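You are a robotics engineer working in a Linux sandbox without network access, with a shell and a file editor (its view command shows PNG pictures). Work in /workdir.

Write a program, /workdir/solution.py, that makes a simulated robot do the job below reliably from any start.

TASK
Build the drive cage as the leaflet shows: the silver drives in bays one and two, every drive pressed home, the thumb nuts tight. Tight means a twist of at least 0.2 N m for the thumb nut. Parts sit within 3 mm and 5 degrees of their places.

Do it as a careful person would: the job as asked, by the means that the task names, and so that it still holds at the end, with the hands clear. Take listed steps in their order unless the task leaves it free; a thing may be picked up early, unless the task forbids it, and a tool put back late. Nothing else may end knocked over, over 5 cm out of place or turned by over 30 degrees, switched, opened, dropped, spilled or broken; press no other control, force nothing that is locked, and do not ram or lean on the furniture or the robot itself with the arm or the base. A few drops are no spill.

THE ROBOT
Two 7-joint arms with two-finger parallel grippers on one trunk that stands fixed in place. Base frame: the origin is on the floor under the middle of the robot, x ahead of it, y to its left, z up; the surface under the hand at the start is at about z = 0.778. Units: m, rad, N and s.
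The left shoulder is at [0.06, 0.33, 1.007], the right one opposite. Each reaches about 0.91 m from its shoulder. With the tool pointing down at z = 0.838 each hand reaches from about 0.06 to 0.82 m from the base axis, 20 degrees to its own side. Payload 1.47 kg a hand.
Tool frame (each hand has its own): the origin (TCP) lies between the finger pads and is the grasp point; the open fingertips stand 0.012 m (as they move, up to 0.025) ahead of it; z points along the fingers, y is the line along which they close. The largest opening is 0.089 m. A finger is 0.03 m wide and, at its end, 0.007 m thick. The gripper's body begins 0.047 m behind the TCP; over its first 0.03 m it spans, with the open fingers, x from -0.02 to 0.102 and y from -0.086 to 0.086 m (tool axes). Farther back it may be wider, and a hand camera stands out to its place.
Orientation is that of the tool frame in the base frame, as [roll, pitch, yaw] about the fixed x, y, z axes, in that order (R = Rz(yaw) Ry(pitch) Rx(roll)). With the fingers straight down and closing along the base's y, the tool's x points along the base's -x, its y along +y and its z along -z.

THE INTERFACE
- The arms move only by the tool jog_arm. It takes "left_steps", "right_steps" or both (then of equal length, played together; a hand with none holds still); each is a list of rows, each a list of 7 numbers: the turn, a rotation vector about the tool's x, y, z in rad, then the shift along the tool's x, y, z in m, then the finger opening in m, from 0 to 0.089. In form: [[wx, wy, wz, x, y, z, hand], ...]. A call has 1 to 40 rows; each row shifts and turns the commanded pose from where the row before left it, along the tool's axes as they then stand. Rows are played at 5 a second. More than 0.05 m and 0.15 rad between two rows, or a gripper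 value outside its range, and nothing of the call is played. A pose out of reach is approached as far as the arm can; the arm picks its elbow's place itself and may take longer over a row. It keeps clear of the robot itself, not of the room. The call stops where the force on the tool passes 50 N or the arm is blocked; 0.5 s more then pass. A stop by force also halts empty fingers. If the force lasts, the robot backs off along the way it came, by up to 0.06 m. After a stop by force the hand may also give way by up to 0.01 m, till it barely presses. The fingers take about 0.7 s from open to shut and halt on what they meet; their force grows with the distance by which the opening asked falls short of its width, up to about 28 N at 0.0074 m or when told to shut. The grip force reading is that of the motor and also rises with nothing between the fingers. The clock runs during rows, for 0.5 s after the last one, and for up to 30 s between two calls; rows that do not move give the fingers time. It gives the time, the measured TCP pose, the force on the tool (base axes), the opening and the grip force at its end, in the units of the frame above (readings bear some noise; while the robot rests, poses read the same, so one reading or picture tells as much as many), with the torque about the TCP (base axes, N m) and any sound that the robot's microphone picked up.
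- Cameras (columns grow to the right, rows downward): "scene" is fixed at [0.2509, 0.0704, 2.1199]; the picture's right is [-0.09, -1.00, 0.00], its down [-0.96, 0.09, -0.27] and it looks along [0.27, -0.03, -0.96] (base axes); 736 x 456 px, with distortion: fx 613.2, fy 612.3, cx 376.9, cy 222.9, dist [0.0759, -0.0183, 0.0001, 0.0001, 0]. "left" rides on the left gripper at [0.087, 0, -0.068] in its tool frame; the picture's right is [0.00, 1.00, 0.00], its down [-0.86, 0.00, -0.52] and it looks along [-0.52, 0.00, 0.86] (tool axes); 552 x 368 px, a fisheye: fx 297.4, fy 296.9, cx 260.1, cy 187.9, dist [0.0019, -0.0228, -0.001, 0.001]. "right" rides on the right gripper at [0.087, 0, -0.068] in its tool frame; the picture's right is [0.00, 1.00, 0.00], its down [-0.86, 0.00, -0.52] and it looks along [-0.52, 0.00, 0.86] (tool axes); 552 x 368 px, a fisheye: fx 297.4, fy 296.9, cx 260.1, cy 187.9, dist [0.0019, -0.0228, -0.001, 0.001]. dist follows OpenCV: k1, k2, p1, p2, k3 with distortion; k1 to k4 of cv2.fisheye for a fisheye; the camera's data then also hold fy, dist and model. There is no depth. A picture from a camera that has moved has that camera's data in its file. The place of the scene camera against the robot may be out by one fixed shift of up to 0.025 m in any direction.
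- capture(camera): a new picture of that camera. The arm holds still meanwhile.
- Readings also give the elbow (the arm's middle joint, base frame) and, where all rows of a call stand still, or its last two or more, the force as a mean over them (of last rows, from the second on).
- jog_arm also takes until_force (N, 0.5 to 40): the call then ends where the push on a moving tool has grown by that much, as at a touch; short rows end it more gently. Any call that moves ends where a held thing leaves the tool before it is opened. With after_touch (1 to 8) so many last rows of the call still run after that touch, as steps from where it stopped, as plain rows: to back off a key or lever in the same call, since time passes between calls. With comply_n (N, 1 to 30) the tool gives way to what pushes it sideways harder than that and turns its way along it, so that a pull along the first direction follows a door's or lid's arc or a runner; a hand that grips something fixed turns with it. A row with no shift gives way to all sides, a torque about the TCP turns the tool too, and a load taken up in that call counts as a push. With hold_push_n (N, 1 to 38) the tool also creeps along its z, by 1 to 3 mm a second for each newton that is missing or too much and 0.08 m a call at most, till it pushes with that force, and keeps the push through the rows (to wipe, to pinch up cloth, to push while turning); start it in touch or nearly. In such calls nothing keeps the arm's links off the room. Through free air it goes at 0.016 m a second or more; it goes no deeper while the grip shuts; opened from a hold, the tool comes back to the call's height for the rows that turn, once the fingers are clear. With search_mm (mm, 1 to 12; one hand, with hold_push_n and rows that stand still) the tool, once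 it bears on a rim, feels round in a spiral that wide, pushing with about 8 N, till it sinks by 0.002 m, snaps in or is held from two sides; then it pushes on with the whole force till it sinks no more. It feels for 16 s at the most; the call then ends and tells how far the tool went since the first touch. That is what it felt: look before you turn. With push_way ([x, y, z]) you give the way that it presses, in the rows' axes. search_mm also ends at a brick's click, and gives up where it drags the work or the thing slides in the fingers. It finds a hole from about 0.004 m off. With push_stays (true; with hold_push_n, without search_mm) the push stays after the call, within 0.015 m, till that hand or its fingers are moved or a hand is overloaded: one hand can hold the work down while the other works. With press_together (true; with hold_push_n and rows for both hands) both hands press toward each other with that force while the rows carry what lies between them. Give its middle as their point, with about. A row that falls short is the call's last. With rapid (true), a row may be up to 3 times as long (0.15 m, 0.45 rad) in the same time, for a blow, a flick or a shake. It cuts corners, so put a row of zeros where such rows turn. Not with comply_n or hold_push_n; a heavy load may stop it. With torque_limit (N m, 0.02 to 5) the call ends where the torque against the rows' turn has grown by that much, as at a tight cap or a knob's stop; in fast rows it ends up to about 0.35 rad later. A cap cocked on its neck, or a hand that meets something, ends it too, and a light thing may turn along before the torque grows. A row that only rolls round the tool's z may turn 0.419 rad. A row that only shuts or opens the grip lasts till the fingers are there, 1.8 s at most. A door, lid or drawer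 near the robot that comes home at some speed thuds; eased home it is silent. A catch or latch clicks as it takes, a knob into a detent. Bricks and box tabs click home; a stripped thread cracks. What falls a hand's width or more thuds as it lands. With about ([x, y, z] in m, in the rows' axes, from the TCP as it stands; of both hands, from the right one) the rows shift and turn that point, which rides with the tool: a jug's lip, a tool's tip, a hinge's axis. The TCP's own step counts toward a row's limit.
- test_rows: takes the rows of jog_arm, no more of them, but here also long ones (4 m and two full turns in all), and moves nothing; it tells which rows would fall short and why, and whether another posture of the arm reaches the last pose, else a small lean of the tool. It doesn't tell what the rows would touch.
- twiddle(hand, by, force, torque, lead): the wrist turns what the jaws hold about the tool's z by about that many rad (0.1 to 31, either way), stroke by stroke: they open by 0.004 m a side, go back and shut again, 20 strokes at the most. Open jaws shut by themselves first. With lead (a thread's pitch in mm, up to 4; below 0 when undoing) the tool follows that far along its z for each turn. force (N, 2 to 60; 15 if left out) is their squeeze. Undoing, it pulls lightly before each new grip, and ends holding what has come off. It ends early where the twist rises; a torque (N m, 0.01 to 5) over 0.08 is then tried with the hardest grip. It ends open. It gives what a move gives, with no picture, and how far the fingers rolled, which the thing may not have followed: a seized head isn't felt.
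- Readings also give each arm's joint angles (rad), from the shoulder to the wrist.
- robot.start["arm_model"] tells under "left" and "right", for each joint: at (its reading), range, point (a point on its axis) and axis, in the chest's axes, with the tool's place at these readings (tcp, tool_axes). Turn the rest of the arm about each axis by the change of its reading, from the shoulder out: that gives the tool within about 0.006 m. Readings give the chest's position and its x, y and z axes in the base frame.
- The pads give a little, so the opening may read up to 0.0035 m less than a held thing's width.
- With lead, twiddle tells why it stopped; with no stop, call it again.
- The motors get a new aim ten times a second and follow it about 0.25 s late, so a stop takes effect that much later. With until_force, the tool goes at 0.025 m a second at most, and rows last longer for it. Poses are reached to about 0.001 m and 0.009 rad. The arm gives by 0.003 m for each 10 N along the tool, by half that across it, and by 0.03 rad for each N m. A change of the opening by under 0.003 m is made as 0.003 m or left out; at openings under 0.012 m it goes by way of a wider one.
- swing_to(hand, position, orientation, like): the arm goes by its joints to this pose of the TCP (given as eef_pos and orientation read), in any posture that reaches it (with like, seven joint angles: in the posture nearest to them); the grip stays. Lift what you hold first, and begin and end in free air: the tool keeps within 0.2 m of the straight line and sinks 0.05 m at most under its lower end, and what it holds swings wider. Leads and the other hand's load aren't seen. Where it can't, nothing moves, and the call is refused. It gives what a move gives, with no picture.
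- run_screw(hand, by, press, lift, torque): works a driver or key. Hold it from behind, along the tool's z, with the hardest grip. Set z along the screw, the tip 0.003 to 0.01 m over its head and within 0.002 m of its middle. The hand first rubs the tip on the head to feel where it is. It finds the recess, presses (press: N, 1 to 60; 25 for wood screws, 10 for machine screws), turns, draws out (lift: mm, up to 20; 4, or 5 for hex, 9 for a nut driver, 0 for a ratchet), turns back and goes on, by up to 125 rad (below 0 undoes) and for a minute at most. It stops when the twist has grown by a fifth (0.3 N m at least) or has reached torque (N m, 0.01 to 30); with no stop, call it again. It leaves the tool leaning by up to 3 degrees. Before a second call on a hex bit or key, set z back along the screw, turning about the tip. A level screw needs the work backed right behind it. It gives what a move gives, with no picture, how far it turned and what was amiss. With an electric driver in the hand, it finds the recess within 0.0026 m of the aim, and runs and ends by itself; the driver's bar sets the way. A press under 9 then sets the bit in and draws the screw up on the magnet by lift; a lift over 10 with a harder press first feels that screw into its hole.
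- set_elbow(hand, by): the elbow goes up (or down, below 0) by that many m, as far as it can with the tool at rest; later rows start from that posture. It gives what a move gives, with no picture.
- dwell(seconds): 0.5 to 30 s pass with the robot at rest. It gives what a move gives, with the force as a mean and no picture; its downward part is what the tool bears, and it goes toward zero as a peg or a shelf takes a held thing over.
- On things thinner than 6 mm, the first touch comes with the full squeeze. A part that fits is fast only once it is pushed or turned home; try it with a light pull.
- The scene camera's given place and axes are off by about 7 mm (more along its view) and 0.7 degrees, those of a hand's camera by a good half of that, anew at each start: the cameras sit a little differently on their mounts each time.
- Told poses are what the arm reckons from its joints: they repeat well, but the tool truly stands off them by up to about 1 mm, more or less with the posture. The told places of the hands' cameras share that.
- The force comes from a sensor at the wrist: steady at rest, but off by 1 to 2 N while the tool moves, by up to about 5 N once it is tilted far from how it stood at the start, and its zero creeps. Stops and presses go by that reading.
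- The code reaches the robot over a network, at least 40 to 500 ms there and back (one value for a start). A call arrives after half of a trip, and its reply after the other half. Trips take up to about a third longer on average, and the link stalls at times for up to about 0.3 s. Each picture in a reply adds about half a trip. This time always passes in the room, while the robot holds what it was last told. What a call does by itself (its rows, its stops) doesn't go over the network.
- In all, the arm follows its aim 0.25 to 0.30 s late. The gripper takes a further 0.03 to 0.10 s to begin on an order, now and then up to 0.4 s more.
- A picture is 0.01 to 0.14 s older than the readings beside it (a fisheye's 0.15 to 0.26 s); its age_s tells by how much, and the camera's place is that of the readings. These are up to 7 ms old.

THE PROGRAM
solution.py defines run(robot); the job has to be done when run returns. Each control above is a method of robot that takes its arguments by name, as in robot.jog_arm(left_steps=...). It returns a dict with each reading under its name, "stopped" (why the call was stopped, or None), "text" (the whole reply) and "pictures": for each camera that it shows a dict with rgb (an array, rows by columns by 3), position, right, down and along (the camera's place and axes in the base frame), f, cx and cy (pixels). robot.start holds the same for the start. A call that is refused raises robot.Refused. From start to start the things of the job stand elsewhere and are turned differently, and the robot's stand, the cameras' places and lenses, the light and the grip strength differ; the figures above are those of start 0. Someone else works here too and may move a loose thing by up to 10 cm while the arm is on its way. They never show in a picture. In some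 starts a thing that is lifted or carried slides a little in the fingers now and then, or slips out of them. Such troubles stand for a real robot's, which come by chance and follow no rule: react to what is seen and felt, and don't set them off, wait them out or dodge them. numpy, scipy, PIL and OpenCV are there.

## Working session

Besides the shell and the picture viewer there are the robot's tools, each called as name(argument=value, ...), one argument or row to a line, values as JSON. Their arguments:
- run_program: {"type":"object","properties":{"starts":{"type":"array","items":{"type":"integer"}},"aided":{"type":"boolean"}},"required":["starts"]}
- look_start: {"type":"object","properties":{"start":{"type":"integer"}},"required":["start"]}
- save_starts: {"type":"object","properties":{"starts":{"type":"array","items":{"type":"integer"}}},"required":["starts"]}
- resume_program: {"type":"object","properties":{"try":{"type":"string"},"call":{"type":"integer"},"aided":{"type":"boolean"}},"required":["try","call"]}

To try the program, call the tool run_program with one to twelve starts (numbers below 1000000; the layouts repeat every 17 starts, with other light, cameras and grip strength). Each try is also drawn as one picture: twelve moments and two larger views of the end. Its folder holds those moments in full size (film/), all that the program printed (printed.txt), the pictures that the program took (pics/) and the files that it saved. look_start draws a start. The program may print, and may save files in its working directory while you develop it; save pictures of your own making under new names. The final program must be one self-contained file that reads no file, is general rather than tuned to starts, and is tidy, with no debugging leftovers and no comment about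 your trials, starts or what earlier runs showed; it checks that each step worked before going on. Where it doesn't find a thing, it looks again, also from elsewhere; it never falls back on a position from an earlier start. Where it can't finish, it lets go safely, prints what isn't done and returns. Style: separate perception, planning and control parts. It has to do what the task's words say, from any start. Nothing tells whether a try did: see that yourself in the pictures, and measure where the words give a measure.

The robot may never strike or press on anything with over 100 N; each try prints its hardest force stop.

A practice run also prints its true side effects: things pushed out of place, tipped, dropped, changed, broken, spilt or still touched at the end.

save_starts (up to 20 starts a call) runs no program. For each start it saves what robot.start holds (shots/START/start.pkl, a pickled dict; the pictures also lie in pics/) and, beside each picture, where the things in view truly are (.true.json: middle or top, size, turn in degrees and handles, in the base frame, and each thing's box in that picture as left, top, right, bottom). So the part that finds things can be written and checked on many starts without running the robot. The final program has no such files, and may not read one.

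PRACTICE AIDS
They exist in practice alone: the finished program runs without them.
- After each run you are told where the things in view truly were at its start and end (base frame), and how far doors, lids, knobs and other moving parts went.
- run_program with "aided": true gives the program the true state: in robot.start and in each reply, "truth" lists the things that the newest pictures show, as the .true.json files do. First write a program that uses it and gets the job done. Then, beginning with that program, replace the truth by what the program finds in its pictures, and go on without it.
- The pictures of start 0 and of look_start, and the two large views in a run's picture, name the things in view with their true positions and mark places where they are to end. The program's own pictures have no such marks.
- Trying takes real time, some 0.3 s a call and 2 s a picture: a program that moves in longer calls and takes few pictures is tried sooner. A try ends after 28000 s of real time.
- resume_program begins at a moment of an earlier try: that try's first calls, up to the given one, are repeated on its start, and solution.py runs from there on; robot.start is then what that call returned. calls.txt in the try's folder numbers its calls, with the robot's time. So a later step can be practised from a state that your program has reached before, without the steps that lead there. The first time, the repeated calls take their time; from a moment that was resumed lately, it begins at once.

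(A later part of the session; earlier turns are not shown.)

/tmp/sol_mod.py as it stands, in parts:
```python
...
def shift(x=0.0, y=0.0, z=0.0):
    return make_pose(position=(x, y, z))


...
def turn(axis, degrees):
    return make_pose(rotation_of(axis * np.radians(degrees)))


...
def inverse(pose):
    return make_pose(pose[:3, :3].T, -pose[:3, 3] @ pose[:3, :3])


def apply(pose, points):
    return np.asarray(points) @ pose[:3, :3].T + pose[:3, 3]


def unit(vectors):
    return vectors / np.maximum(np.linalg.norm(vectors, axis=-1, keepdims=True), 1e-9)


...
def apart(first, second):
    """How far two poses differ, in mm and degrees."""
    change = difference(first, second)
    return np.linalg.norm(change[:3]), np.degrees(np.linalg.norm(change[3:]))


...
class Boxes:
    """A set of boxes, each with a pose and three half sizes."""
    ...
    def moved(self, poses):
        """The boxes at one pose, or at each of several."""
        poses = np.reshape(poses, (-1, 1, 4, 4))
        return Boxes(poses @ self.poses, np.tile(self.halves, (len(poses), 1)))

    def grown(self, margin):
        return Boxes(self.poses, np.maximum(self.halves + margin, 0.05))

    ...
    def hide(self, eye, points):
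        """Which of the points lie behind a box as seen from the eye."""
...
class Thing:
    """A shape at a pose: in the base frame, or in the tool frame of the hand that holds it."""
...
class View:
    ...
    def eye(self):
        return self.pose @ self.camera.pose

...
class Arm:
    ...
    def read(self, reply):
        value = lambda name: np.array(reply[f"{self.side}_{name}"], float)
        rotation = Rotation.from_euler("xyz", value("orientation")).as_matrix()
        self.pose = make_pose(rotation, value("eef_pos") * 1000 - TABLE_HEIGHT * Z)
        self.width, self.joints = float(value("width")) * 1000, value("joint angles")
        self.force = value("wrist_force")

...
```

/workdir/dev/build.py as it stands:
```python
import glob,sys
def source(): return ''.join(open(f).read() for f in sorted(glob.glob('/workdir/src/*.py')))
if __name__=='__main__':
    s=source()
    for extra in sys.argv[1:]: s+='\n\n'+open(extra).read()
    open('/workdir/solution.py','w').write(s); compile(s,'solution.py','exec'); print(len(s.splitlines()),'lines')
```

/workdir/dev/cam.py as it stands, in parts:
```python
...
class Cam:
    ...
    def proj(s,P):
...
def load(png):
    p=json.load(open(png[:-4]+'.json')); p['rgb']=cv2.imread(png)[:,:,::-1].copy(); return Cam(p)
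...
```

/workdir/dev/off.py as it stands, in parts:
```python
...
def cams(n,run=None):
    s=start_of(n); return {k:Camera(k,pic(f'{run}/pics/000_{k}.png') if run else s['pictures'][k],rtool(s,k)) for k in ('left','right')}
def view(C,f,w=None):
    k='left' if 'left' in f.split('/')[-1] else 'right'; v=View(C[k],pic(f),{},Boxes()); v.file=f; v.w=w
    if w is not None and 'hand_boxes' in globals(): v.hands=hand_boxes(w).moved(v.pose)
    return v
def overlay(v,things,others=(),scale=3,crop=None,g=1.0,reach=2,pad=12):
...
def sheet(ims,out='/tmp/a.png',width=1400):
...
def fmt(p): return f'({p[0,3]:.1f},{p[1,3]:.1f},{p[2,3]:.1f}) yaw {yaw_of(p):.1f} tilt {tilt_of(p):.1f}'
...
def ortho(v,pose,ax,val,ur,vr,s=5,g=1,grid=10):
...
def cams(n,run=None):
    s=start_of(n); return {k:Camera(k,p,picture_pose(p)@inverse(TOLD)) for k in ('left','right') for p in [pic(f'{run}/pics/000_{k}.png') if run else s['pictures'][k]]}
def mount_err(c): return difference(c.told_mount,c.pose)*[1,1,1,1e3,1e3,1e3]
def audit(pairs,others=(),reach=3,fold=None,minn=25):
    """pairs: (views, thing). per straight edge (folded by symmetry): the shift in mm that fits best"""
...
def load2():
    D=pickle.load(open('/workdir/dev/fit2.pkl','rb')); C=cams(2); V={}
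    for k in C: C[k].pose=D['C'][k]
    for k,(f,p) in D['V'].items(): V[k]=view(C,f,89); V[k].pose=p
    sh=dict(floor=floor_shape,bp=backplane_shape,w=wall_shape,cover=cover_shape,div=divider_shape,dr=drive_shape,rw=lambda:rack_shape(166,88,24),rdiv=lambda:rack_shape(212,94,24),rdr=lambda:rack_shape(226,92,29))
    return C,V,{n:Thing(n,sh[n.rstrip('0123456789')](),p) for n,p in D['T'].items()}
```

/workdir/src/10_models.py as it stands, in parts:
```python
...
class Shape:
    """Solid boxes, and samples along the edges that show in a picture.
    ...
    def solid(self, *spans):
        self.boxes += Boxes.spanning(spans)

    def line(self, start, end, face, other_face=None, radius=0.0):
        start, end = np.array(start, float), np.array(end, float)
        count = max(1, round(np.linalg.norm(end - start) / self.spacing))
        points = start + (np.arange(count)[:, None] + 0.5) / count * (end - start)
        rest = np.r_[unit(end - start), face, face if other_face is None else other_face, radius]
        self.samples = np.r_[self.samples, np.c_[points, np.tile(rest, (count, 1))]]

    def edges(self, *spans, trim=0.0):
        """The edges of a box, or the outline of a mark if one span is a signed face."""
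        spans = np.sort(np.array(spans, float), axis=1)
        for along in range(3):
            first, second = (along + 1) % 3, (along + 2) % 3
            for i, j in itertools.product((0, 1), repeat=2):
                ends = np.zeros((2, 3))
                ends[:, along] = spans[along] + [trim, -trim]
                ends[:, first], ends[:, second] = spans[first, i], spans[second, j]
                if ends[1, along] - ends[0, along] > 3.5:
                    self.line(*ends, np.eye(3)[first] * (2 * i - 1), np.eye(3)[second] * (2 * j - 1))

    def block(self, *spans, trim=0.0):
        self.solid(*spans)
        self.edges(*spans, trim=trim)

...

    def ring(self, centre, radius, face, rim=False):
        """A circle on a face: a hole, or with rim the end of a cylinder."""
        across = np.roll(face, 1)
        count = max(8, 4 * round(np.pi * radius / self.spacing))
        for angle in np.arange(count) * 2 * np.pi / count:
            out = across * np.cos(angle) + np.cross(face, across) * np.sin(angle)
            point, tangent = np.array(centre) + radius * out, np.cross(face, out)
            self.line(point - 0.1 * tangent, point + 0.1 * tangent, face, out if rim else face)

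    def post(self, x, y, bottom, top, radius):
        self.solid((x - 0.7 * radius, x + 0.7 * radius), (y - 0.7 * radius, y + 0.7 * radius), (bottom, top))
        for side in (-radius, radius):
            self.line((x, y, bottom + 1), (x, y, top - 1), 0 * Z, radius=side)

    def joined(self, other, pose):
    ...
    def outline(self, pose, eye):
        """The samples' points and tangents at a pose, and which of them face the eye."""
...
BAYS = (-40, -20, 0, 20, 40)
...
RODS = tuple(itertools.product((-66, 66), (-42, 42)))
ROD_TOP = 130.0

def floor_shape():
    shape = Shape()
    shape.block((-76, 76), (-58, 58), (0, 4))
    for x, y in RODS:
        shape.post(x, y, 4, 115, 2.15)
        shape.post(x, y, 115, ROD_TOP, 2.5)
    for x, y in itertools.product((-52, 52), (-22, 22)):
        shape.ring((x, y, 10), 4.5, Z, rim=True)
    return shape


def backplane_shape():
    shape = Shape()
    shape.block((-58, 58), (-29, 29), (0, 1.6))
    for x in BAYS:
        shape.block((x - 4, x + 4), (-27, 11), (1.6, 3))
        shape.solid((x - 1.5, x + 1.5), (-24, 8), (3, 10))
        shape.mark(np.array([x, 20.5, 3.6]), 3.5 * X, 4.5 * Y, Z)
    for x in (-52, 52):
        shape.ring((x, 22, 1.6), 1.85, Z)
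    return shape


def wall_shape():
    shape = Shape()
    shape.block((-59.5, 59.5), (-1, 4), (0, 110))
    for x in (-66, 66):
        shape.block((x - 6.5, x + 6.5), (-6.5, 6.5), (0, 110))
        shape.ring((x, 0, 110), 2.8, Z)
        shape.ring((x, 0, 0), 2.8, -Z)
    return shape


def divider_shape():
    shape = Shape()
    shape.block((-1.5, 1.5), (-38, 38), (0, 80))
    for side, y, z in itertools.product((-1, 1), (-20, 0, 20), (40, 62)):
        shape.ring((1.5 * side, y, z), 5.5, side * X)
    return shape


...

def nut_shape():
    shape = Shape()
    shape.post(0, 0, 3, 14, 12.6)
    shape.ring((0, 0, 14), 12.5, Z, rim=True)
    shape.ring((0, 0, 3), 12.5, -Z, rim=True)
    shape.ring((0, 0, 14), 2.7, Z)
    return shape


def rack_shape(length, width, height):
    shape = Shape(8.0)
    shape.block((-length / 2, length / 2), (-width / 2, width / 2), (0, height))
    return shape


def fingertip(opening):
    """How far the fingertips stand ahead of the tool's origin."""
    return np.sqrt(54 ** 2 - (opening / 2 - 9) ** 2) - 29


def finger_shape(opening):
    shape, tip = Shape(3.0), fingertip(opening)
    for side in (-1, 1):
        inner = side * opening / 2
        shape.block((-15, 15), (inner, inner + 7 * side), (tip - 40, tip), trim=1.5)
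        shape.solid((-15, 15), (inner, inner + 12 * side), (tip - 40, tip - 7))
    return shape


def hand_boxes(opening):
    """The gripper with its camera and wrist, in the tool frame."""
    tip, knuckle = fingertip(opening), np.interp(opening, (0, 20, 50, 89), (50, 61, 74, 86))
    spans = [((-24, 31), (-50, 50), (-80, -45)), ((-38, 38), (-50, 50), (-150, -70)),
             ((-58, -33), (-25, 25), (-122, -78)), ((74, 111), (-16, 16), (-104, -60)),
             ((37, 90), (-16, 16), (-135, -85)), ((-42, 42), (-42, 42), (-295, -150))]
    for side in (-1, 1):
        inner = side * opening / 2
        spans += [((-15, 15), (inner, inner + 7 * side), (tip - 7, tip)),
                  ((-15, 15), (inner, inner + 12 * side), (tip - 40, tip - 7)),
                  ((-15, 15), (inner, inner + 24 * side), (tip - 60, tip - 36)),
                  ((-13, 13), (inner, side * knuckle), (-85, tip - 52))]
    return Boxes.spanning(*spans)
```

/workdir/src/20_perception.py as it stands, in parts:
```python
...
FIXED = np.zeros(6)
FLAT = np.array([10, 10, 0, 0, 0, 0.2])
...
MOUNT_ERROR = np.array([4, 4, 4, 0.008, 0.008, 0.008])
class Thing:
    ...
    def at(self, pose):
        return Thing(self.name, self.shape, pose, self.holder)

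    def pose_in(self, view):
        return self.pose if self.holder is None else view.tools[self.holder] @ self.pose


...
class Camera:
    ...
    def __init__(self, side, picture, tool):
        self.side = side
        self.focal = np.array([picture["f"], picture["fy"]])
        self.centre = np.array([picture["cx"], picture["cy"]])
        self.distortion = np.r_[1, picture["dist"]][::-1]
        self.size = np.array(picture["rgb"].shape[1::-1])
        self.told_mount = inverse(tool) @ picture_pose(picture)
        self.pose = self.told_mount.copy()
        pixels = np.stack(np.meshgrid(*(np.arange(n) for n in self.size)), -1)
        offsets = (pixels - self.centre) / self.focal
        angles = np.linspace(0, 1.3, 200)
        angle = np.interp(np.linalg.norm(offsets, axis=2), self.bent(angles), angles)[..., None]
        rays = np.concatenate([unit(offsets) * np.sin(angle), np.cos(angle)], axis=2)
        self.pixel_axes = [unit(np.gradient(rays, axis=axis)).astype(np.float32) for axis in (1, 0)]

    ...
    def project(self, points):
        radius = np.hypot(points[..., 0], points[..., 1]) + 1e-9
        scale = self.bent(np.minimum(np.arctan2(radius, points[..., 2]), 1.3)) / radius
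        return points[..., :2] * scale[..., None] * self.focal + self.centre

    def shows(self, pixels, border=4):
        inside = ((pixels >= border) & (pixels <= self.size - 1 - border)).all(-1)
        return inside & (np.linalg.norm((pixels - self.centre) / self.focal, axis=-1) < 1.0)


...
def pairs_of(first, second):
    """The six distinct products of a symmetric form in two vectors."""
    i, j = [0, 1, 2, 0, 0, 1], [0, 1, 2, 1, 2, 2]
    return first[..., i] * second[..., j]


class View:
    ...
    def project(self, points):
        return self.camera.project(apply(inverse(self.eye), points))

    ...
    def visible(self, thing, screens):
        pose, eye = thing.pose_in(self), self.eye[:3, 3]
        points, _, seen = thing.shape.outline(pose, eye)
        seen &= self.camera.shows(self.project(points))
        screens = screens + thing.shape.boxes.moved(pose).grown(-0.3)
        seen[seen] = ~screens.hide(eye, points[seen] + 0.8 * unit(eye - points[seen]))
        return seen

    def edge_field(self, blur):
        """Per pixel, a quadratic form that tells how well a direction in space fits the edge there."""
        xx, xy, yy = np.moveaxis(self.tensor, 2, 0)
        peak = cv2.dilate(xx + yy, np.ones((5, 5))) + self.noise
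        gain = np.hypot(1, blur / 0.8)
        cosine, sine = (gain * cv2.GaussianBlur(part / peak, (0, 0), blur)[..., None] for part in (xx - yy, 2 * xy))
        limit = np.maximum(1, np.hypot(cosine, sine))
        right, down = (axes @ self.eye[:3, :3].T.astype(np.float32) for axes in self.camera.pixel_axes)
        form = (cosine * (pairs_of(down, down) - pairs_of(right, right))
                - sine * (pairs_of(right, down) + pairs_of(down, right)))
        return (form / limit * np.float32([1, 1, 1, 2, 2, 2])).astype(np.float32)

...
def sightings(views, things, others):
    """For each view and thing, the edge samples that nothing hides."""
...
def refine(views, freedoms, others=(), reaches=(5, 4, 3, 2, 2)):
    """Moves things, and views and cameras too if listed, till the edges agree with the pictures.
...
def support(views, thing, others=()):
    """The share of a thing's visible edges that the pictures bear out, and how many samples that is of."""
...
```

View /tmp/a.png

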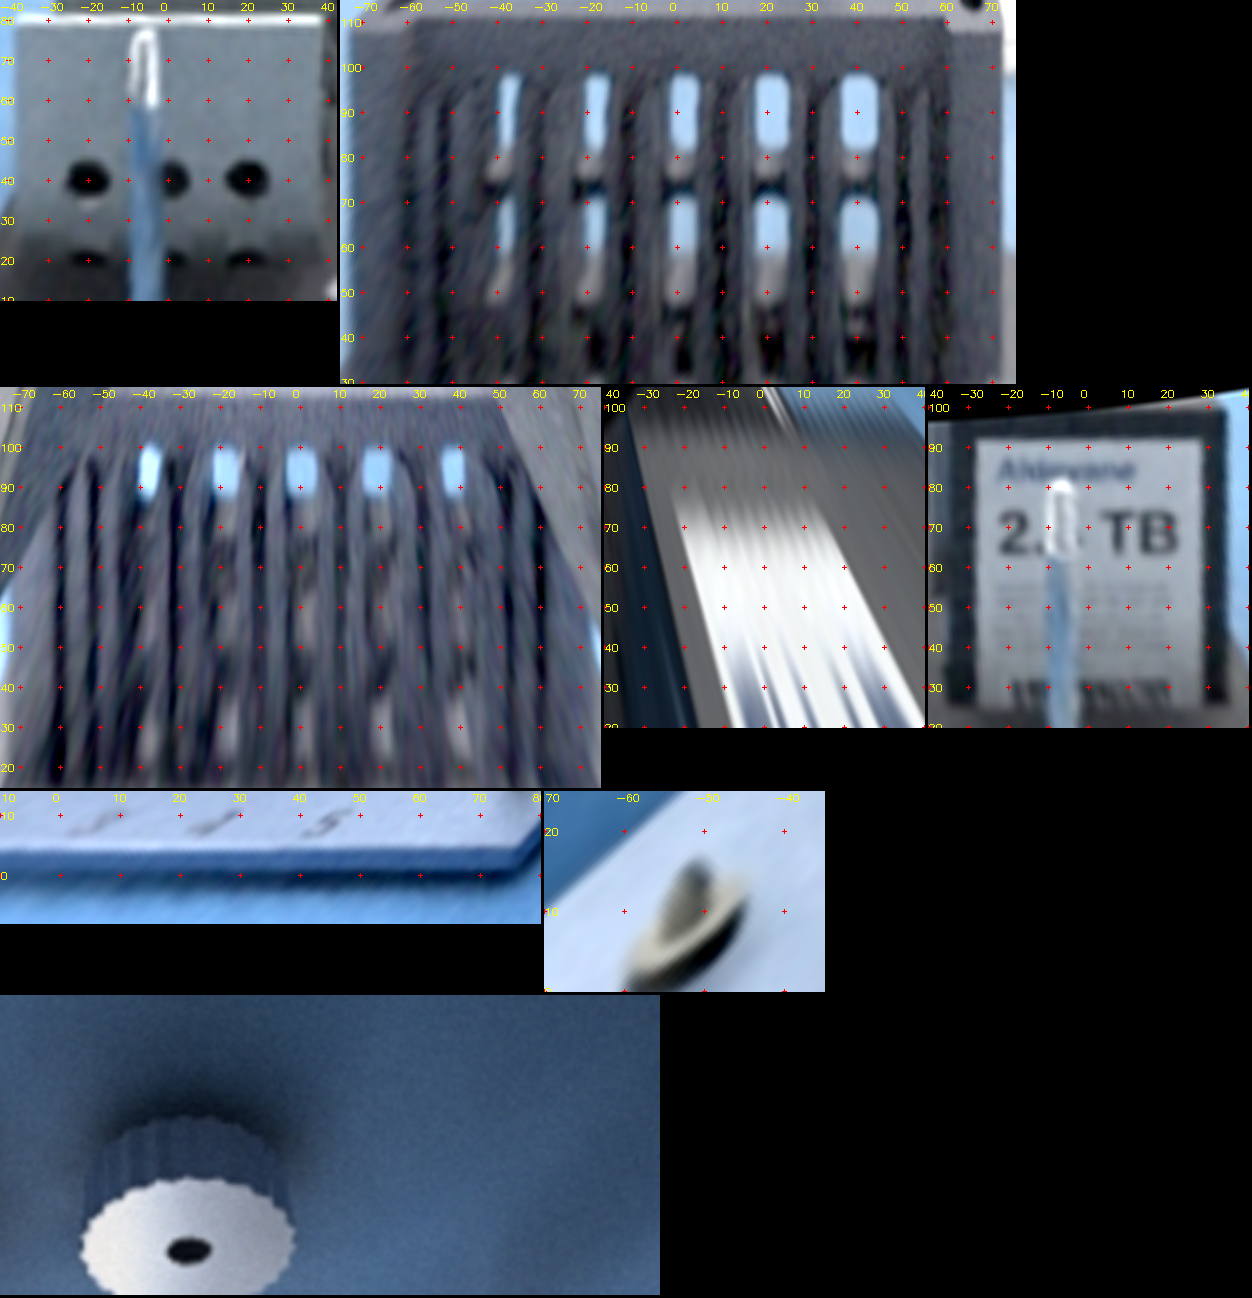

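```bash
cd /workdir && python3 - <<'E'
f='src/10_models.py'; s=open(f).read()
a=s.index('def floor_shape'); b=s.index('def nut_shape')
s=s[:a]+'''def floor_shape():
    shape = Shape()
    shape.plate(76, 58, 4.8)
    for x, y in RODS:
        shape.post(x, y, 5, 115, 2.15)
        shape.post(x, y, 115, ROD_TOP, 2.5)
    for x, y in itertools.product((-52, 52), (-22, 22)):
        shape.ring((x, y, 9.6), 4.5, Z, rim=True)
    return shape


def backplane_shape():
    shape = Shape()
    shape.plate(58, 29, 1.3)
    for x in BAYS:
        shape.mark((x, -8.5, 2.2), 4.1 * X, 19 * Y, Z)
        shape.mark((x, 20.5, 4.2), 3.5 * X, 4.5 * Y, Z)
        shape.solid((x - 1.5, x + 1.5), (-24, 8), (1.3, 10))
    for x in (-52, 52):
        shape.hole((x, 22, 0.65), 1.85, Z, 1.3)
    return shape


def wall_shape():
    shape = Shape()
    shape.block((-59.5, 59.5), (-1, 3.8), (0, 110), hidden=(2,))
    for x in (-66, 66):
        shape.block((x - 6.3, x + 6.3), (-6.4, 6.4), (0, 110))
        shape.hole((x, 0, 55), 2.8, Z, 110)
    for x, z, (y, face) in itertools.product(BAYS, (30, 58, 86), ((-1, -Y), (3.8, Y))):
        shape.mark((x, y, z), 3.6 * X, 10 * Z, face, corner=2.5)
    return shape


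def divider_shape():
    shape = Shape(5.0)
    shape.block((-1.5, 1.5), (-38, 38), (0, 80))
    for y, z in itertools.product((-20, 0, 20), (17, 40)):
        shape.hole((0, y, z), 5.5, X, 3)
    return shape


def drive_shape():
    shape = Shape(5.0)
    shape.block((-7.4, 7.4), (-35, 35), (0, 100))
    shape.mark((0, -14, 100), 5 * X, 15.2 * Y, Z)
    shape.mark((7.4, 0, 50), 28 * Y, 42 * Z, X)
    return shape


def cover_shape():
    shape = Shape()
    shape.plate(76, 52, 3, corner=5)
    shape.block((-34.3, 34.3), (-5.8, 5.8), (18, 27.3))
    for x in (-30.2, 30.2):
        shape.block((x - 4.1, x + 4.1), (-5.8, 5.8), (3, 18), hidden=(0, 1))
    for x, y in RODS:
        shape.hole((x, y, 1.5), 2.75, Z, 3)
    for x, y, (z, face) in itertools.product(BAYS, (-24, 24), ((0, -Z), (3, Z))):
        shape.mark((x, y, z), 3.75 * X, 9.5 * Y, face, corner=3)
    return shape


'''+s[b:]
a=s.index('    def edges(self'); b=s.index('    def ring(self')
s=s[:a]+'''    def block(self, *spans, hidden=(), corner=0.0):
        """A solid box with its edges, but for those along the hidden axes."""
        self.solid(*spans)
        spans = np.sort(np.array(spans, float), axis=1)
        for along, i, j in itertools.product(range(3), (0, 1), (0, 1)):
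            first, second = (along + 1) % 3, (along + 2) % 3
            ends = np.zeros((2, 3))
            ends[:, along] = spans[along] + [corner, -corner]
            ends[:, first], ends[:, second] = spans[first, i], spans[second, j]
            if along not in hidden and ends[1, along] - ends[0, along] > 2.5:
                self.line(*ends, np.eye(3)[first] * (2 * i - 1), np.eye(3)[second] * (2 * j - 1))

    def plate(self, x, y, thickness, corner=0.0):
        self.solid((-x, x), (-y, y), (0, thickness))
        self.mark((0, 0, thickness), x * X, y * Y, Z, corner)
        self.mark((0, 0, 0), x * X, y * Y, -Z, corner)

    def mark(self, centre, across, along, face, corner=0.0):
        """A rectangle on a face, given by its two half sides."""
        for side, run in ((across, along), (along, across)):
            run = run - corner * unit(run)
            for middle in (centre + side, centre - side):
                self.line(middle - run, middle + run, face)

    def hole(self, centre, radius, axis, length):
        for face in (axis, -axis):
            self.ring(centre + face * length / 2, radius, face)

'''+s[b:]
s=s.replace("(tip - 40, tip), trim=1.5)","(tip - 40, tip), corner=1.5)")
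s=s.replace("    shape.ring((0, 0, 14), 2.7, Z)\n","    shape.hole((0, 0, 7), 2.7, Z, 14)\n")
open(f,'w').write(s)
E
python3 /tmp/t.py | head -6; cat > /tmp/t2.py <<'E'
import sys; sys.path.insert(0,'/workdir/dev')
from off import *
C,V,T=load2(); P=[]
def fs(w):
    s,tip=Shape(2.0),fingertip(w)
    s.block((-15,15),(w/2,w/2+7),(tip-40,tip),corner=2); s.block((-15,15),(w/2+7,w/2+12),(tip-40,tip-7),corner=2)
    s.block((-15,15),(-w/2,-w/2-7),(tip-40,tip),corner=2); s.block((-15,15),(-w/2-7,-w/2-12),(tip-40,tip-7),corner=2)
    return s
ims=[]
for w,vs in [(88.8,[v for k,v in V.items() if k not in(57,)]),(0,[view(C,'runs/019_start2/pics/017_left.png')]),(50,[view(C,'runs/019_start2/pics/024_left.png')])]:
  for side in ('left','right'):
    vv=[v for v in vs if v.camera.side==side]
    if not vv: continue
    for v in vv: v.hands=Boxes()
    th=Thing('f',fs(w),np.eye(4),side)
    if w>80: print(w,side); audit([(vv,th)],reach=4,minn=20)
    v=vv[-1]; v.image=np.median([x.image for x in vv],0)
    im=overlay(v,[th],scale=4,g=0.7,reach=1.5)
    ims.append(im if w<80 else np.hstack([im[:,:380],im[:,-380:]]))
sheet([cv2.resize(i,None,fx=.8,fy=.8) for i in ims])
E
python3 /tmp/t2.py
```

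```text
[ 0. -0. -0.  0.  0.  0.]
left [-0.88 -1.25  4.59 -6.93 -5.02 -0.18]
right [ 4.41 -0.16 -6.7  -0.07  6.36  1.12]
1.3464488983154297
left [-0.7  -0.62  4.48 -6.1  -5.58  1.28]
right [ 3.95  0.04 -7.54 -1.25  8.05  1.73]
88.8 left
   x [  0.  -44.4 -28.2] n 70 str 0.60 in 0.46 shift [0.  0.2 0.2] sd [0.  0.4 0.4]
   x [  0.  -44.4  11.8] n 130 str 0.97 in 0.91 shift [ 0.  -0.2 -0.1] sd [0.  0.3 0.5]
   x [  0.  -51.4 -28.2] n 180 str 0.59 in 0.35 shift [ 0.  -0.4 -0.6] sd [0.  0.5 0.3]
   x [  0.  -56.4 -28.2] n 100 str 0.59 in 0.20 shift [0.  0.2 0.3] sd [0.  0.5 0.3]
   x [  0.   44.4 -28.2] n 80 str 0.61 in 0.50 shift [ 0.  -0.2  0.2] sd [0.  0.5 0.4]
   x [ 0.  44.4 11.8] n 130 str 0.89 in 0.83 shift [ 0.   0.1 -0.1] sd [0.  0.3 0.5]
   x [  0.   51.4 -28.2] n 180 str 0.53 in 0.32 shift [ 0.   0.5 -0.7] sd [0.  0.5 0.3]
   x [  0.   56.4 -28.2] n 110 str 0.65 in 0.26 shift [ 0.  -0.2  0.4] sd [0.  0.5 0.3]
   y [ 15.    0.  -28.2] n 40 str 0.66 in 0.35 shift [-0.3  0.  -0.5] sd [0.5 0.  0.3]
   y [15.   0.  11.8] n 40 str 0.95 in 0.89 shift [-0.4  0.  -0.3] sd [0.4 0.  0.4]
   z [-15.  -44.4   0. ] n 160 str 0.97 in 0.91 shift [ 0.1 -0.2  0. ] sd [0.5 0.2 0. ]
   z [-15.   44.4   0. ] n 160 str 0.89 in 0.87 shift [0.  0.1 0. ] sd [0.5 0.2 0. ]
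   z [ 15.  -44.4   0. ] n 180 str 0.53 in 0.41 shift [-0.1  0.2  0. ] sd [0.5 0.3 0. ]
   z [ 15.  -51.4   0. ] n 320 str 0.87 in 0.37 shift [ 0.4 -0.5  0. ] sd [0.5 0.3 0. ]
   z [ 15.  -56.4   0. ] n 140 str 0.14 in 0.04 shift [ 0.1 -0.2  0. ] sd [0.5 0.4 0. ]
   z [15.  44.4  0. ] n 180 str 0.45 in 0.34 shift [-0.1 -0.2  0. ] sd [0.5 0.3 0. ]
   z [15.  51.4  0. ] n 320 str 0.92 in 0.63 shift [0.6 0.8 0. ] sd [0.5 0.3 0. ]
   z [15.  56.4  0. ] n 140 str 0.08 in 0.03 shift [0. 0. 0.] sd [0.5 0.4 0. ]
88.8 right
   x [  0.  -44.4 -28.2] n 182 str 0.65 in 0.40 shift [0.  0.6 0.6] sd [0.  0.4 0.4]
   x [  0.  -44.4  11.8] n 182 str 0.94 in 0.91 shift [ 0.  -0.7 -0.4] sd [0.  0.3 0.5]
   x [  0.  -51.4 -28.2] n 364 str 0.49 in 0.33 shift [ 0.  -0.7 -0.8] sd [0.  0.4 0.4]
   x [  0.  -56.4 -28.2] n 182 str 0.74 in 0.30 shift [0.  0.3 0.4] sd [0.  0.5 0.4]
   x [  0.   44.4 -28.2] n 182 str 0.72 in 0.55 shift [ 0.  -0.6  0.6] sd [0.  0.4 0.4]
   x [ 0.  44.4 11.8] n 182 str 0.89 in 0.87 shift [ 0.   0.6 -0.3] sd [0.  0.3 0.5]
   x [  0.   51.4 -28.2] n 364 str 0.57 in 0.29 shift [ 0.   0.5 -0.5] sd [0.  0.4 0.4]
   x [  0.   56.4 -28.2] n 182 str 0.57 in 0.27 shift [ 0.  -0.6  0.7] sd [0.  0.4 0.4]
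   y [-15.    0.  -28.2] n 56 str 0.88 in 0.80 shift [ 0.   0.  -0.1] sd [0.5 0.  0.2]
   y [ 15.    0.  -28.2] n 56 str 0.57 in 0.37 shift [0.3 0.  0.5] sd [0.5 0.  0.3]
   y [15.   0.  11.8] n 56 str 0.94 in 0.86 shift [-0.7  0.  -0.6] sd [0.4 0.  0.4]
   z [-15.  -44.4   0. ] n 252 str 0.94 in 0.92 shift [ 0.2 -0.4  0. ] sd [0.5 0.2 0. ]
   z [-15.   44.4   0. ] n 252 str 0.91 in 0.89 shift [0.1 0.2 0. ] sd [0.5 0.2 0. ]
   z [ 15.  -44.4   0. ] n 252 str 0.54 in 0.45 shift [ 0.  -0.1  0. ] sd [0.5 0.3 0. ]
   z [ 15.  -51.4   0. ] n 448 str 0.83 in 0.43 shift [ 0.6 -0.8  0. ] sd [0.5 0.3 0. ]
   z [ 15.  -56.4   0. ] n 196 str 0.11 in 0.04 shift [-0.1  0.2  0. ] sd [0.5 0.4 0. ]
   z [15.  44.4  0. ] n 252 str 0.47 in 0.40 shift [ 0.  -0.1  0. ] sd [0.5 0.3 0. ]
   z [15.  51.4  0. ] n 448 str 0.71 in 0.68 shift [0.3 0.4 0. ] sd [0.5 0.3 0. ]
   z [15.  56.4  0. ] n 196 str 0.11 in 0.05 shift [0.1 0.1 0. ] sd [0.5 0.3 0. ]
```

View /tmp/a.png

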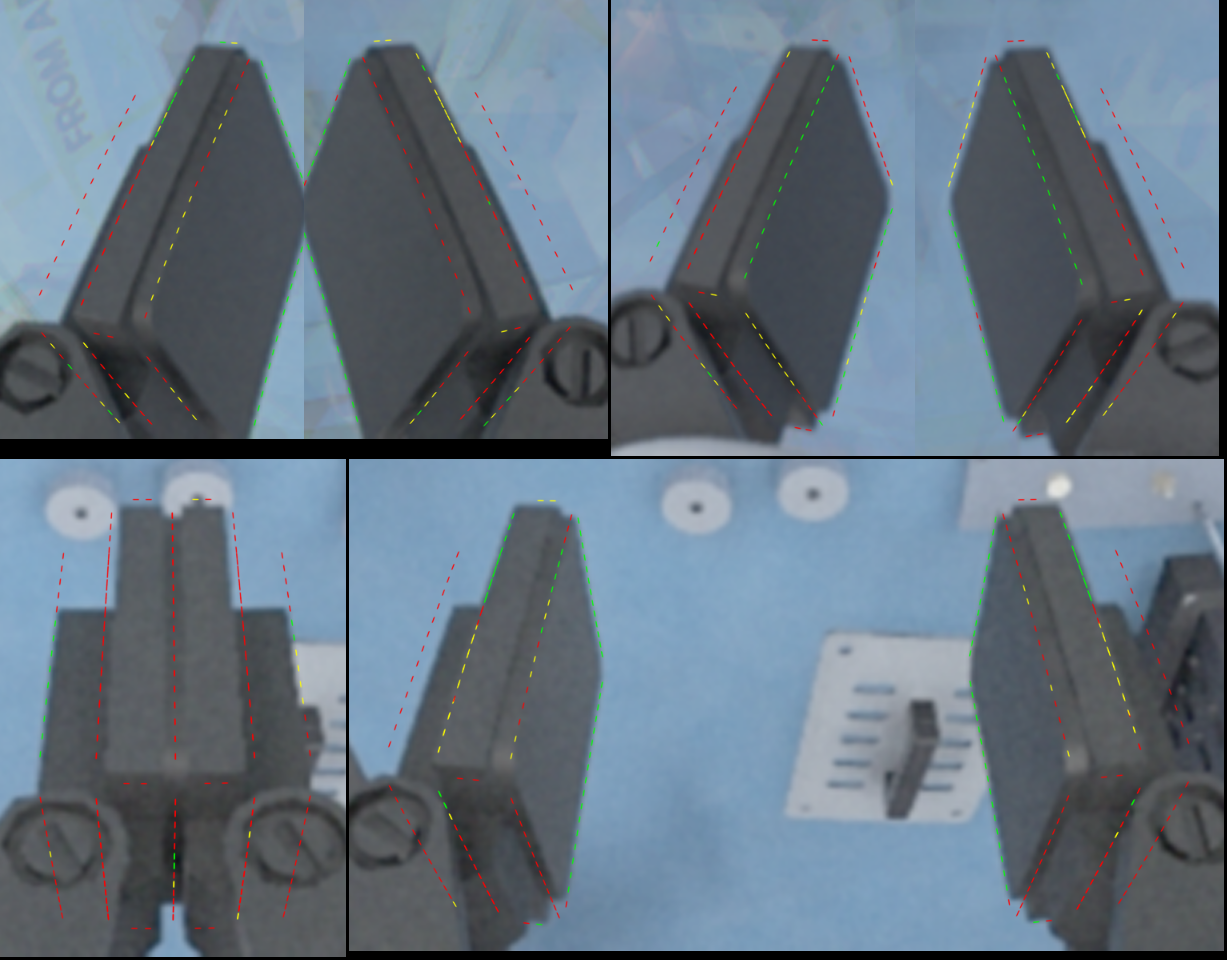

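```bash
cd /workdir && python3 - <<'E'
f='src/10_models.py'; s=open(f).read()
a=s.index('def finger_shape'); b=s.index('def hand_boxes')
s=s[:a]+'''def finger_shape(opening):
    """The edges of the open finger pads that stand out against the table."""
    shape, tip = Shape(2.5), fingertip(opening)
    for side in (-1, 1):
        inner, outer = side * opening / 2, side * (opening / 2 + 6.8)
        shape.line((-12, inner, tip), (12, inner, tip), X)
        shape.line((-15, inner, tip - 3), (-15, inner, tip - 28), X)
        shape.line((14.5, inner + 2 * side, tip - 0.3), (14.5, outer - side, tip - 0.3), X)
        shape.line((15, outer, tip - 2), (15, outer, tip - 12), X)
    return shape


'''+s[b:]
open(f,'w').write(s)
f='src/20_perception.py'; s=open(f).read()
s=s.replace("""        self.pixel_axes =""","""        self.coarse_rays = rays[2::4, 2::4]
        self.pixel_axes =""")
s=s.replace('''    def edge_field(self, blur):''','''    def clear_of_hands(self):
        rays = self.camera.coarse_rays
        hidden = self.hands.grown(2.0).hide(self.eye[:3, 3], apply(self.eye, 400 * rays))
        mask = (~hidden).reshape(rays.shape[:2]).astype(np.uint8)
        return cv2.resize(mask, tuple(self.camera.size.tolist()), interpolation=cv2.INTER_NEAREST) > 0

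    def unexplained(self, known):
        """The pixels that lie on no edge of a known thing."""
        mask = np.ones(self.image.shape[:2], np.uint8)
        for _, thing, seen in sightings([self], known, ()):
            points, tangents, _ = thing.shape.outline(thing.pose_in(self), self.eye[:3, 3])
            ends = points[seen, None] + np.array([[-3], [3]]) * tangents[seen, None]
            cv2.polylines(mask, self.project(ends).round().astype(np.int32), False, 0, 3)
        return mask

    def edge_field(self, blur, known=()):''')
s=s.replace("peak = cv2.dilate(xx + yy, np.ones((5, 5))) + self.noise","share = self.unexplained(known) / (cv2.dilate(xx + yy, np.ones((5, 5))) + self.noise)")
s=s.replace("part / peak","part * share")
s+='''

class EdgeGrid:
    """The edges that several views agree on, gathered in cells over a part of the table."""

    def __init__(self, views, low, high, step=3.0, known=()):
        self.views, self.step, self.layers = views, step, {}
        self.cells = np.stack(np.meshgrid(*(np.arange(a, b, step) for a, b in zip(low, high)), indexing="ij"), -1)
        self.fields = []
        for view in views:
            pixels_per_mm = view.camera.focal[0] / np.clip(1.15 * view.eye[2, 3], 150, 400)
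            self.fields.append((view.edge_field(0.55 * step * pixels_per_mm, known), view.clear_of_hands()))

    def layer(self, index):
        if index not in self.layers:
            points = np.insert(self.cells.reshape(-1, 2), 2, index * self.step, axis=1)
            total, count = np.zeros((len(points), 6), np.float32), np.zeros((len(points), 1), np.float32)
            for view, (field, clear) in zip(self.views, self.fields):
                pixels = view.project(points)
                shown = np.flatnonzero(view.camera.shows(pixels))
                columns, rows = pixels[shown].round().astype(int).T
                free = clear[rows, columns]
                total[shown[free]] += field[rows[free], columns[free]]
                count[shown[free]] += 1
            self.layers[index] = np.ascontiguousarray((total / (count + 0.5)).T)
        return self.layers[index]

    def scores(self, shape, pose):
        """How well the shape fits in each cell, with the pose's rotation and height."""
        seen = 0
        for way in itertools.product((-150, 150), (-150, 150), (300,)):
            points, tangents, facing = shape.outline(pose, pose[:3, 3] + way)
            seen = seen + facing / 4
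        used = np.flatnonzero(seen * (points[:, 2] > -1.5))
        used = used[np.linspace(0, len(used) - 1, min(len(used), 130)).astype(int)]
        cells = (points[used] / self.step).round().astype(int)
        forms = (pairs_of(tangents[used], tangents[used]) * seen[used, None]).astype(np.float32)
        size, border = self.cells.shape[:2], np.abs(cells[:, :2]).max()
        total = np.zeros(np.add(size, 2 * border), np.float32)
        for (i, j, k), form in zip(cells, forms):
            total[border - i:border - i + size[0], border - j:border - j + size[1]] += (form @ self.layer(k)).reshape(size)
        return total[border:border + size[0], border:border + size[1]] / seen[used].sum()

    def candidates(self, shape, poses, count, peaks=1):
        """The best fitting places for the poses, no two of them alike."""
        ranked = []
        for pose in poses:
            scores = self.scores(shape, pose)
            for _ in range(peaks):
                i, j = np.unravel_index(scores.argmax(), scores.shape)
                ranked.append((scores[i, j], shift(*self.cells[i, j]) @ pose))
                scores[max(i - 3, 0):i + 4, max(j - 3, 0):j + 4] = -1
        chosen = []
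        for _, pose in sorted(ranked, key=lambda entry: -entry[0]):
            if len(chosen) < count and not any((np.array(apart(pose, other)) < (8, 13)).all() for other in chosen):
                chosen.append(pose)
        return chosen


def best_fit(views, thing, poses, others, freedom=FLAT):
    """Refines the thing from each of the poses, and gives the best supported result with its support."""
    results = []
    for pose in poses:
        trial = thing.at(pose)
        refine(views, {trial: freedom}, others, (6, 4, 3, 2))
        results.append((trial.pose, support(views, trial, others)[0]))
    return max(results, key=lambda result: result[1], default=(thing.pose, 0.0))


def calibrate_on_fingers(views, opening):
    """Finds roughly where a camera sits on its hand, from the open fingers in its pictures."""
    camera = views[0].camera
    fingers = Thing("fingers", finger_shape(opening), np.eye(4), camera.side)
    points, tangents, _ = fingers.shape.outline(np.eye(4), camera.pose[:3, 3])
    shifts = np.array(list(itertools.product(np.arange(-13, 13.1, 1.3), repeat=3)))
    pixels = camera.project(apply(inverse(camera.pose), points - shifts[:, None]))
    columns, rows = np.moveaxis(np.clip(pixels.round(), 0, camera.size - 1).astype(int), 2, 0)
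    scores = 0
    for view in views:
        turned = tangents @ view.pose[:3, :3].T
        scores = scores + (view.edge_field(2.0)[rows, columns] * pairs_of(turned, turned)).sum((1, 2))
    camera.pose = shift(*shifts[np.argmax(scores)]) @ camera.pose
    refine(views, {fingers: FIXED, camera: MOUNT_ERROR * [1, 1, 1, 0.1, 0.1, 0.1]})
    return fingers
'''
s=s.replace('''        screens = screens + thing.shape.boxes.moved(pose).grown(-0.3)
''','''        if not len(thing.shape.boxes.poses):
            return seen
        screens = screens + thing.shape.boxes.moved(pose).grown(-0.3)
''')
open(f,'w').write(s)
E
cat >> dev/off.py <<'E'
def survey_views(run,n,w=None):
    C=cams(n,run); fs=[f for f in sorted(glob.glob(run+'/pics/*_[lr]*.png')) if '/000_' not in f]
    return C,[view(C,f,w) for f in fs]
E
cat > /tmp/t2.py <<'E'
import sys; sys.path.insert(0,'/workdir/dev')
from off import *
C,V,T=load2()
for k in C:
    ref=mount_err(C[k]); C[k].pose=C[k].told_mount.copy(); t=time.time()
    vs=[v for i,v in V.items() if v.camera.side==k and i!=57][:5]
    f=calibrate_on_fingers(vs,88.8); print(k,ref,mount_err(C[k]),support(vs,f),time.time()-t)
C,V=survey_views('runs/023_start0',0,60)
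for k in C:
    vs=[v for v in V if v.camera.side==k]; f=calibrate_on_fingers(vs,60); print(k,mount_err(C[k]),support(vs,f))
t=time.time(); G=EdgeGrid(V,(200,-580),(900,560),3.0); print('grid',time.time()-t)
def rack(l,w,h,sh,xs,ys=(0,),flip=False):
    s=rack_shape(l,w,h)
    for x in xs:
        for y in ys: s=s.joined(sh,shift(x,y,4))
    return s
S={'floor':(floor_shape(),0,180,4),'bp':(backplane_shape(),10,360,5),'cover':(cover_shape(),0,180,4),'rw':(rack(166,88,24,wall_shape(),(0,),(-26,26)),0,180,4),'rdiv':(rack(212,94,24,divider_shape(),np.arange(-90,91,36)),0,180,3),'rdr':(rack(226,92,29,drive_shape(),np.arange(-92,93,46)),0,180,3),'nut':(nut_shape(),0,1,1)}
for n,(sh,z,span,st) in S.items():
    t=time.time(); cs=G.candidates(sh,[shift(z=z)@turn(Z,a) for a in np.arange(0,span,st)],8 if n=='nut' else 3,8 if n=='nut' else 1); t1=time.time()-t
    print(n,'%.1fs'%t1,[(fmt(p)[:-9],round(s,2)) for c in cs for p,s in [best_fit(V,Thing(n,sh,c),[c],[])]],'%.1fs'%(time.time()-t-t1))
E
python3 /tmp/t2.py
```

```text
left [-0.7  -0.62  4.48 -6.1  -5.58  1.28] [-1.38  0.19  5.11 -0.12 -0.14 -0.29] (np.float64(0.8440266456230566), 260) 0.19910669326782227
right [ 3.95  0.04 -7.54 -1.25  8.05  1.73] [ 4.99  0.22 -5.62 -0.08  0.27  0.76] (np.float64(0.891339994459963), 260) 0.1652841567993164
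left [ 2.94 -1.95 12.74 -0.11  0.19  0.5 ] (np.float64(0.8483631065028714), 312)
right [ 1.84  0.4   5.81 -0.05  0.04  0.18] (np.float64(0.8749054789728936), 312)
grid 0.33433055877685547
floor 2.5s [('(620.1,27.4,0.0) yaw 172.0', np.float64(0.45)), ('(605.2,204.1,-0.0) yaw -0.1', np.float64(0.2)), ('(590.6,-172.0,-0.0) yaw 91.5', np.float64(0.15))] 0.1s
bp 0.7s [('(753.8,10.3,10.0) yaw -90.4', np.float64(0.4)), ('(753.0,10.4,10.0) yaw 89.8', np.float64(0.38)), ('(747.0,8.3,10.0) yaw -102.3', np.float64(0.2))] 0.1s
cover 0.7s [('(596.2,-172.4,0.0) yaw 90.8', np.float64(0.55)), ('(619.8,21.2,-0.0) yaw 171.8', np.float64(0.15)), ('(596.5,-176.9,-0.0) yaw 79.6', np.float64(0.2))] 0.1s
rw 1.0s [('(728.5,-194.2,0.0) yaw 90.7', np.float64(0.34)), ('(719.0,-201.2,0.0) yaw 99.9', np.float64(0.17)), ('(734.1,-207.3,0.0) yaw 77.0', np.float64(0.15))] 0.2s
rdiv 1.2s [('(590.5,245.3,0.0) yaw 89.8', np.float64(0.5)), ('(584.3,209.0,0.0) yaw 81.8', np.float64(0.21)), ('(704.3,-180.4,-0.0) yaw 9.4', np.float64(0.12))] 0.3s
rdr 1.0s [('(715.7,245.2,0.0) yaw 89.9', np.float64(0.43)), ('(708.6,244.3,-0.0) yaw 94.7', np.float64(0.29)), ('(589.5,245.3,-0.0) yaw 81.3', np.float64(0.15))] 0.2s
nut 0.0s [('(434.8,-58.1,-0.0) yaw 7.2', np.float64(0.48)), ('(415.5,-306.7,0.0) yaw -0.5', np.float64(0.52)), ('(409.2,-131.4,0.0) yaw 0.1', np.float64(0.45)), ('(593.8,-333.4,-0.0) yaw 1.5', np.float64(0.52)), ('(571.1,-158.2,0.0) yaw -0.7', np.float64(0.17)), ('(736.9,58.2,-0.0) yaw 1.8', np.float64(0.22)), ('(655.2,351.1,0.0) yaw -0.2', np.float64(0.18)), ('(734.4,-19.2,0.0) yaw -1.8', np.float64(0.21))] 0.1s
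```

```bash
cd /workdir && sed -i 's/np.arange(-13, 13.1, 1.3), repeat=3/np.arange(-18, 18.1, 1.5), repeat=3/' src/20_perception.py && cat > /tmp/t2.py <<'E'
import sys; sys.path.insert(0,'/workdir/dev')
from off import *
from cam import load
C,V=survey_views('runs/023_start0',0,60)
for k in C: calibrate_on_fingers([v for v in V if v.camera.side==k],60)
ims=[ortho([V[i] for i in (2,8)],np.eye(4),'z',0,(740,960),(-260,200),s=1.2,grid=40)]
# leaflet from the scene camera of several layouts
for n in (0,4,9,12):
    c=load(f'shots/{n}/pics/000_scene.png')
    u=np.arange(-800,500,3.); w=np.arange(1150,150,-3.); U,W=np.meshgrid(-u,w)
    U=np.meshgrid(np.arange(600,-900,-4.),np.arange(1200,100,-4.))
    uv=c.proj(np.stack([U[1]/1000,U[0]/1000,np.full_like(U[0],.778)],-1)).astype(np.float32)
    im=cv2.remap(c.rgb[:,:,::-1].copy(),uv,None,1)
    for y in range(-800,600,200): cv2.putText(im,str(y),(int((600-y)/4)-10,270),0,.35,(0,255,255)); cv2.line(im,(int((600-y)/4),0),(int((600-y)/4),260),(0,255,255))
    ims.append(im)
sheet(ims)
E
python3 /tmp/t2.py
```

```text
(no output)
```

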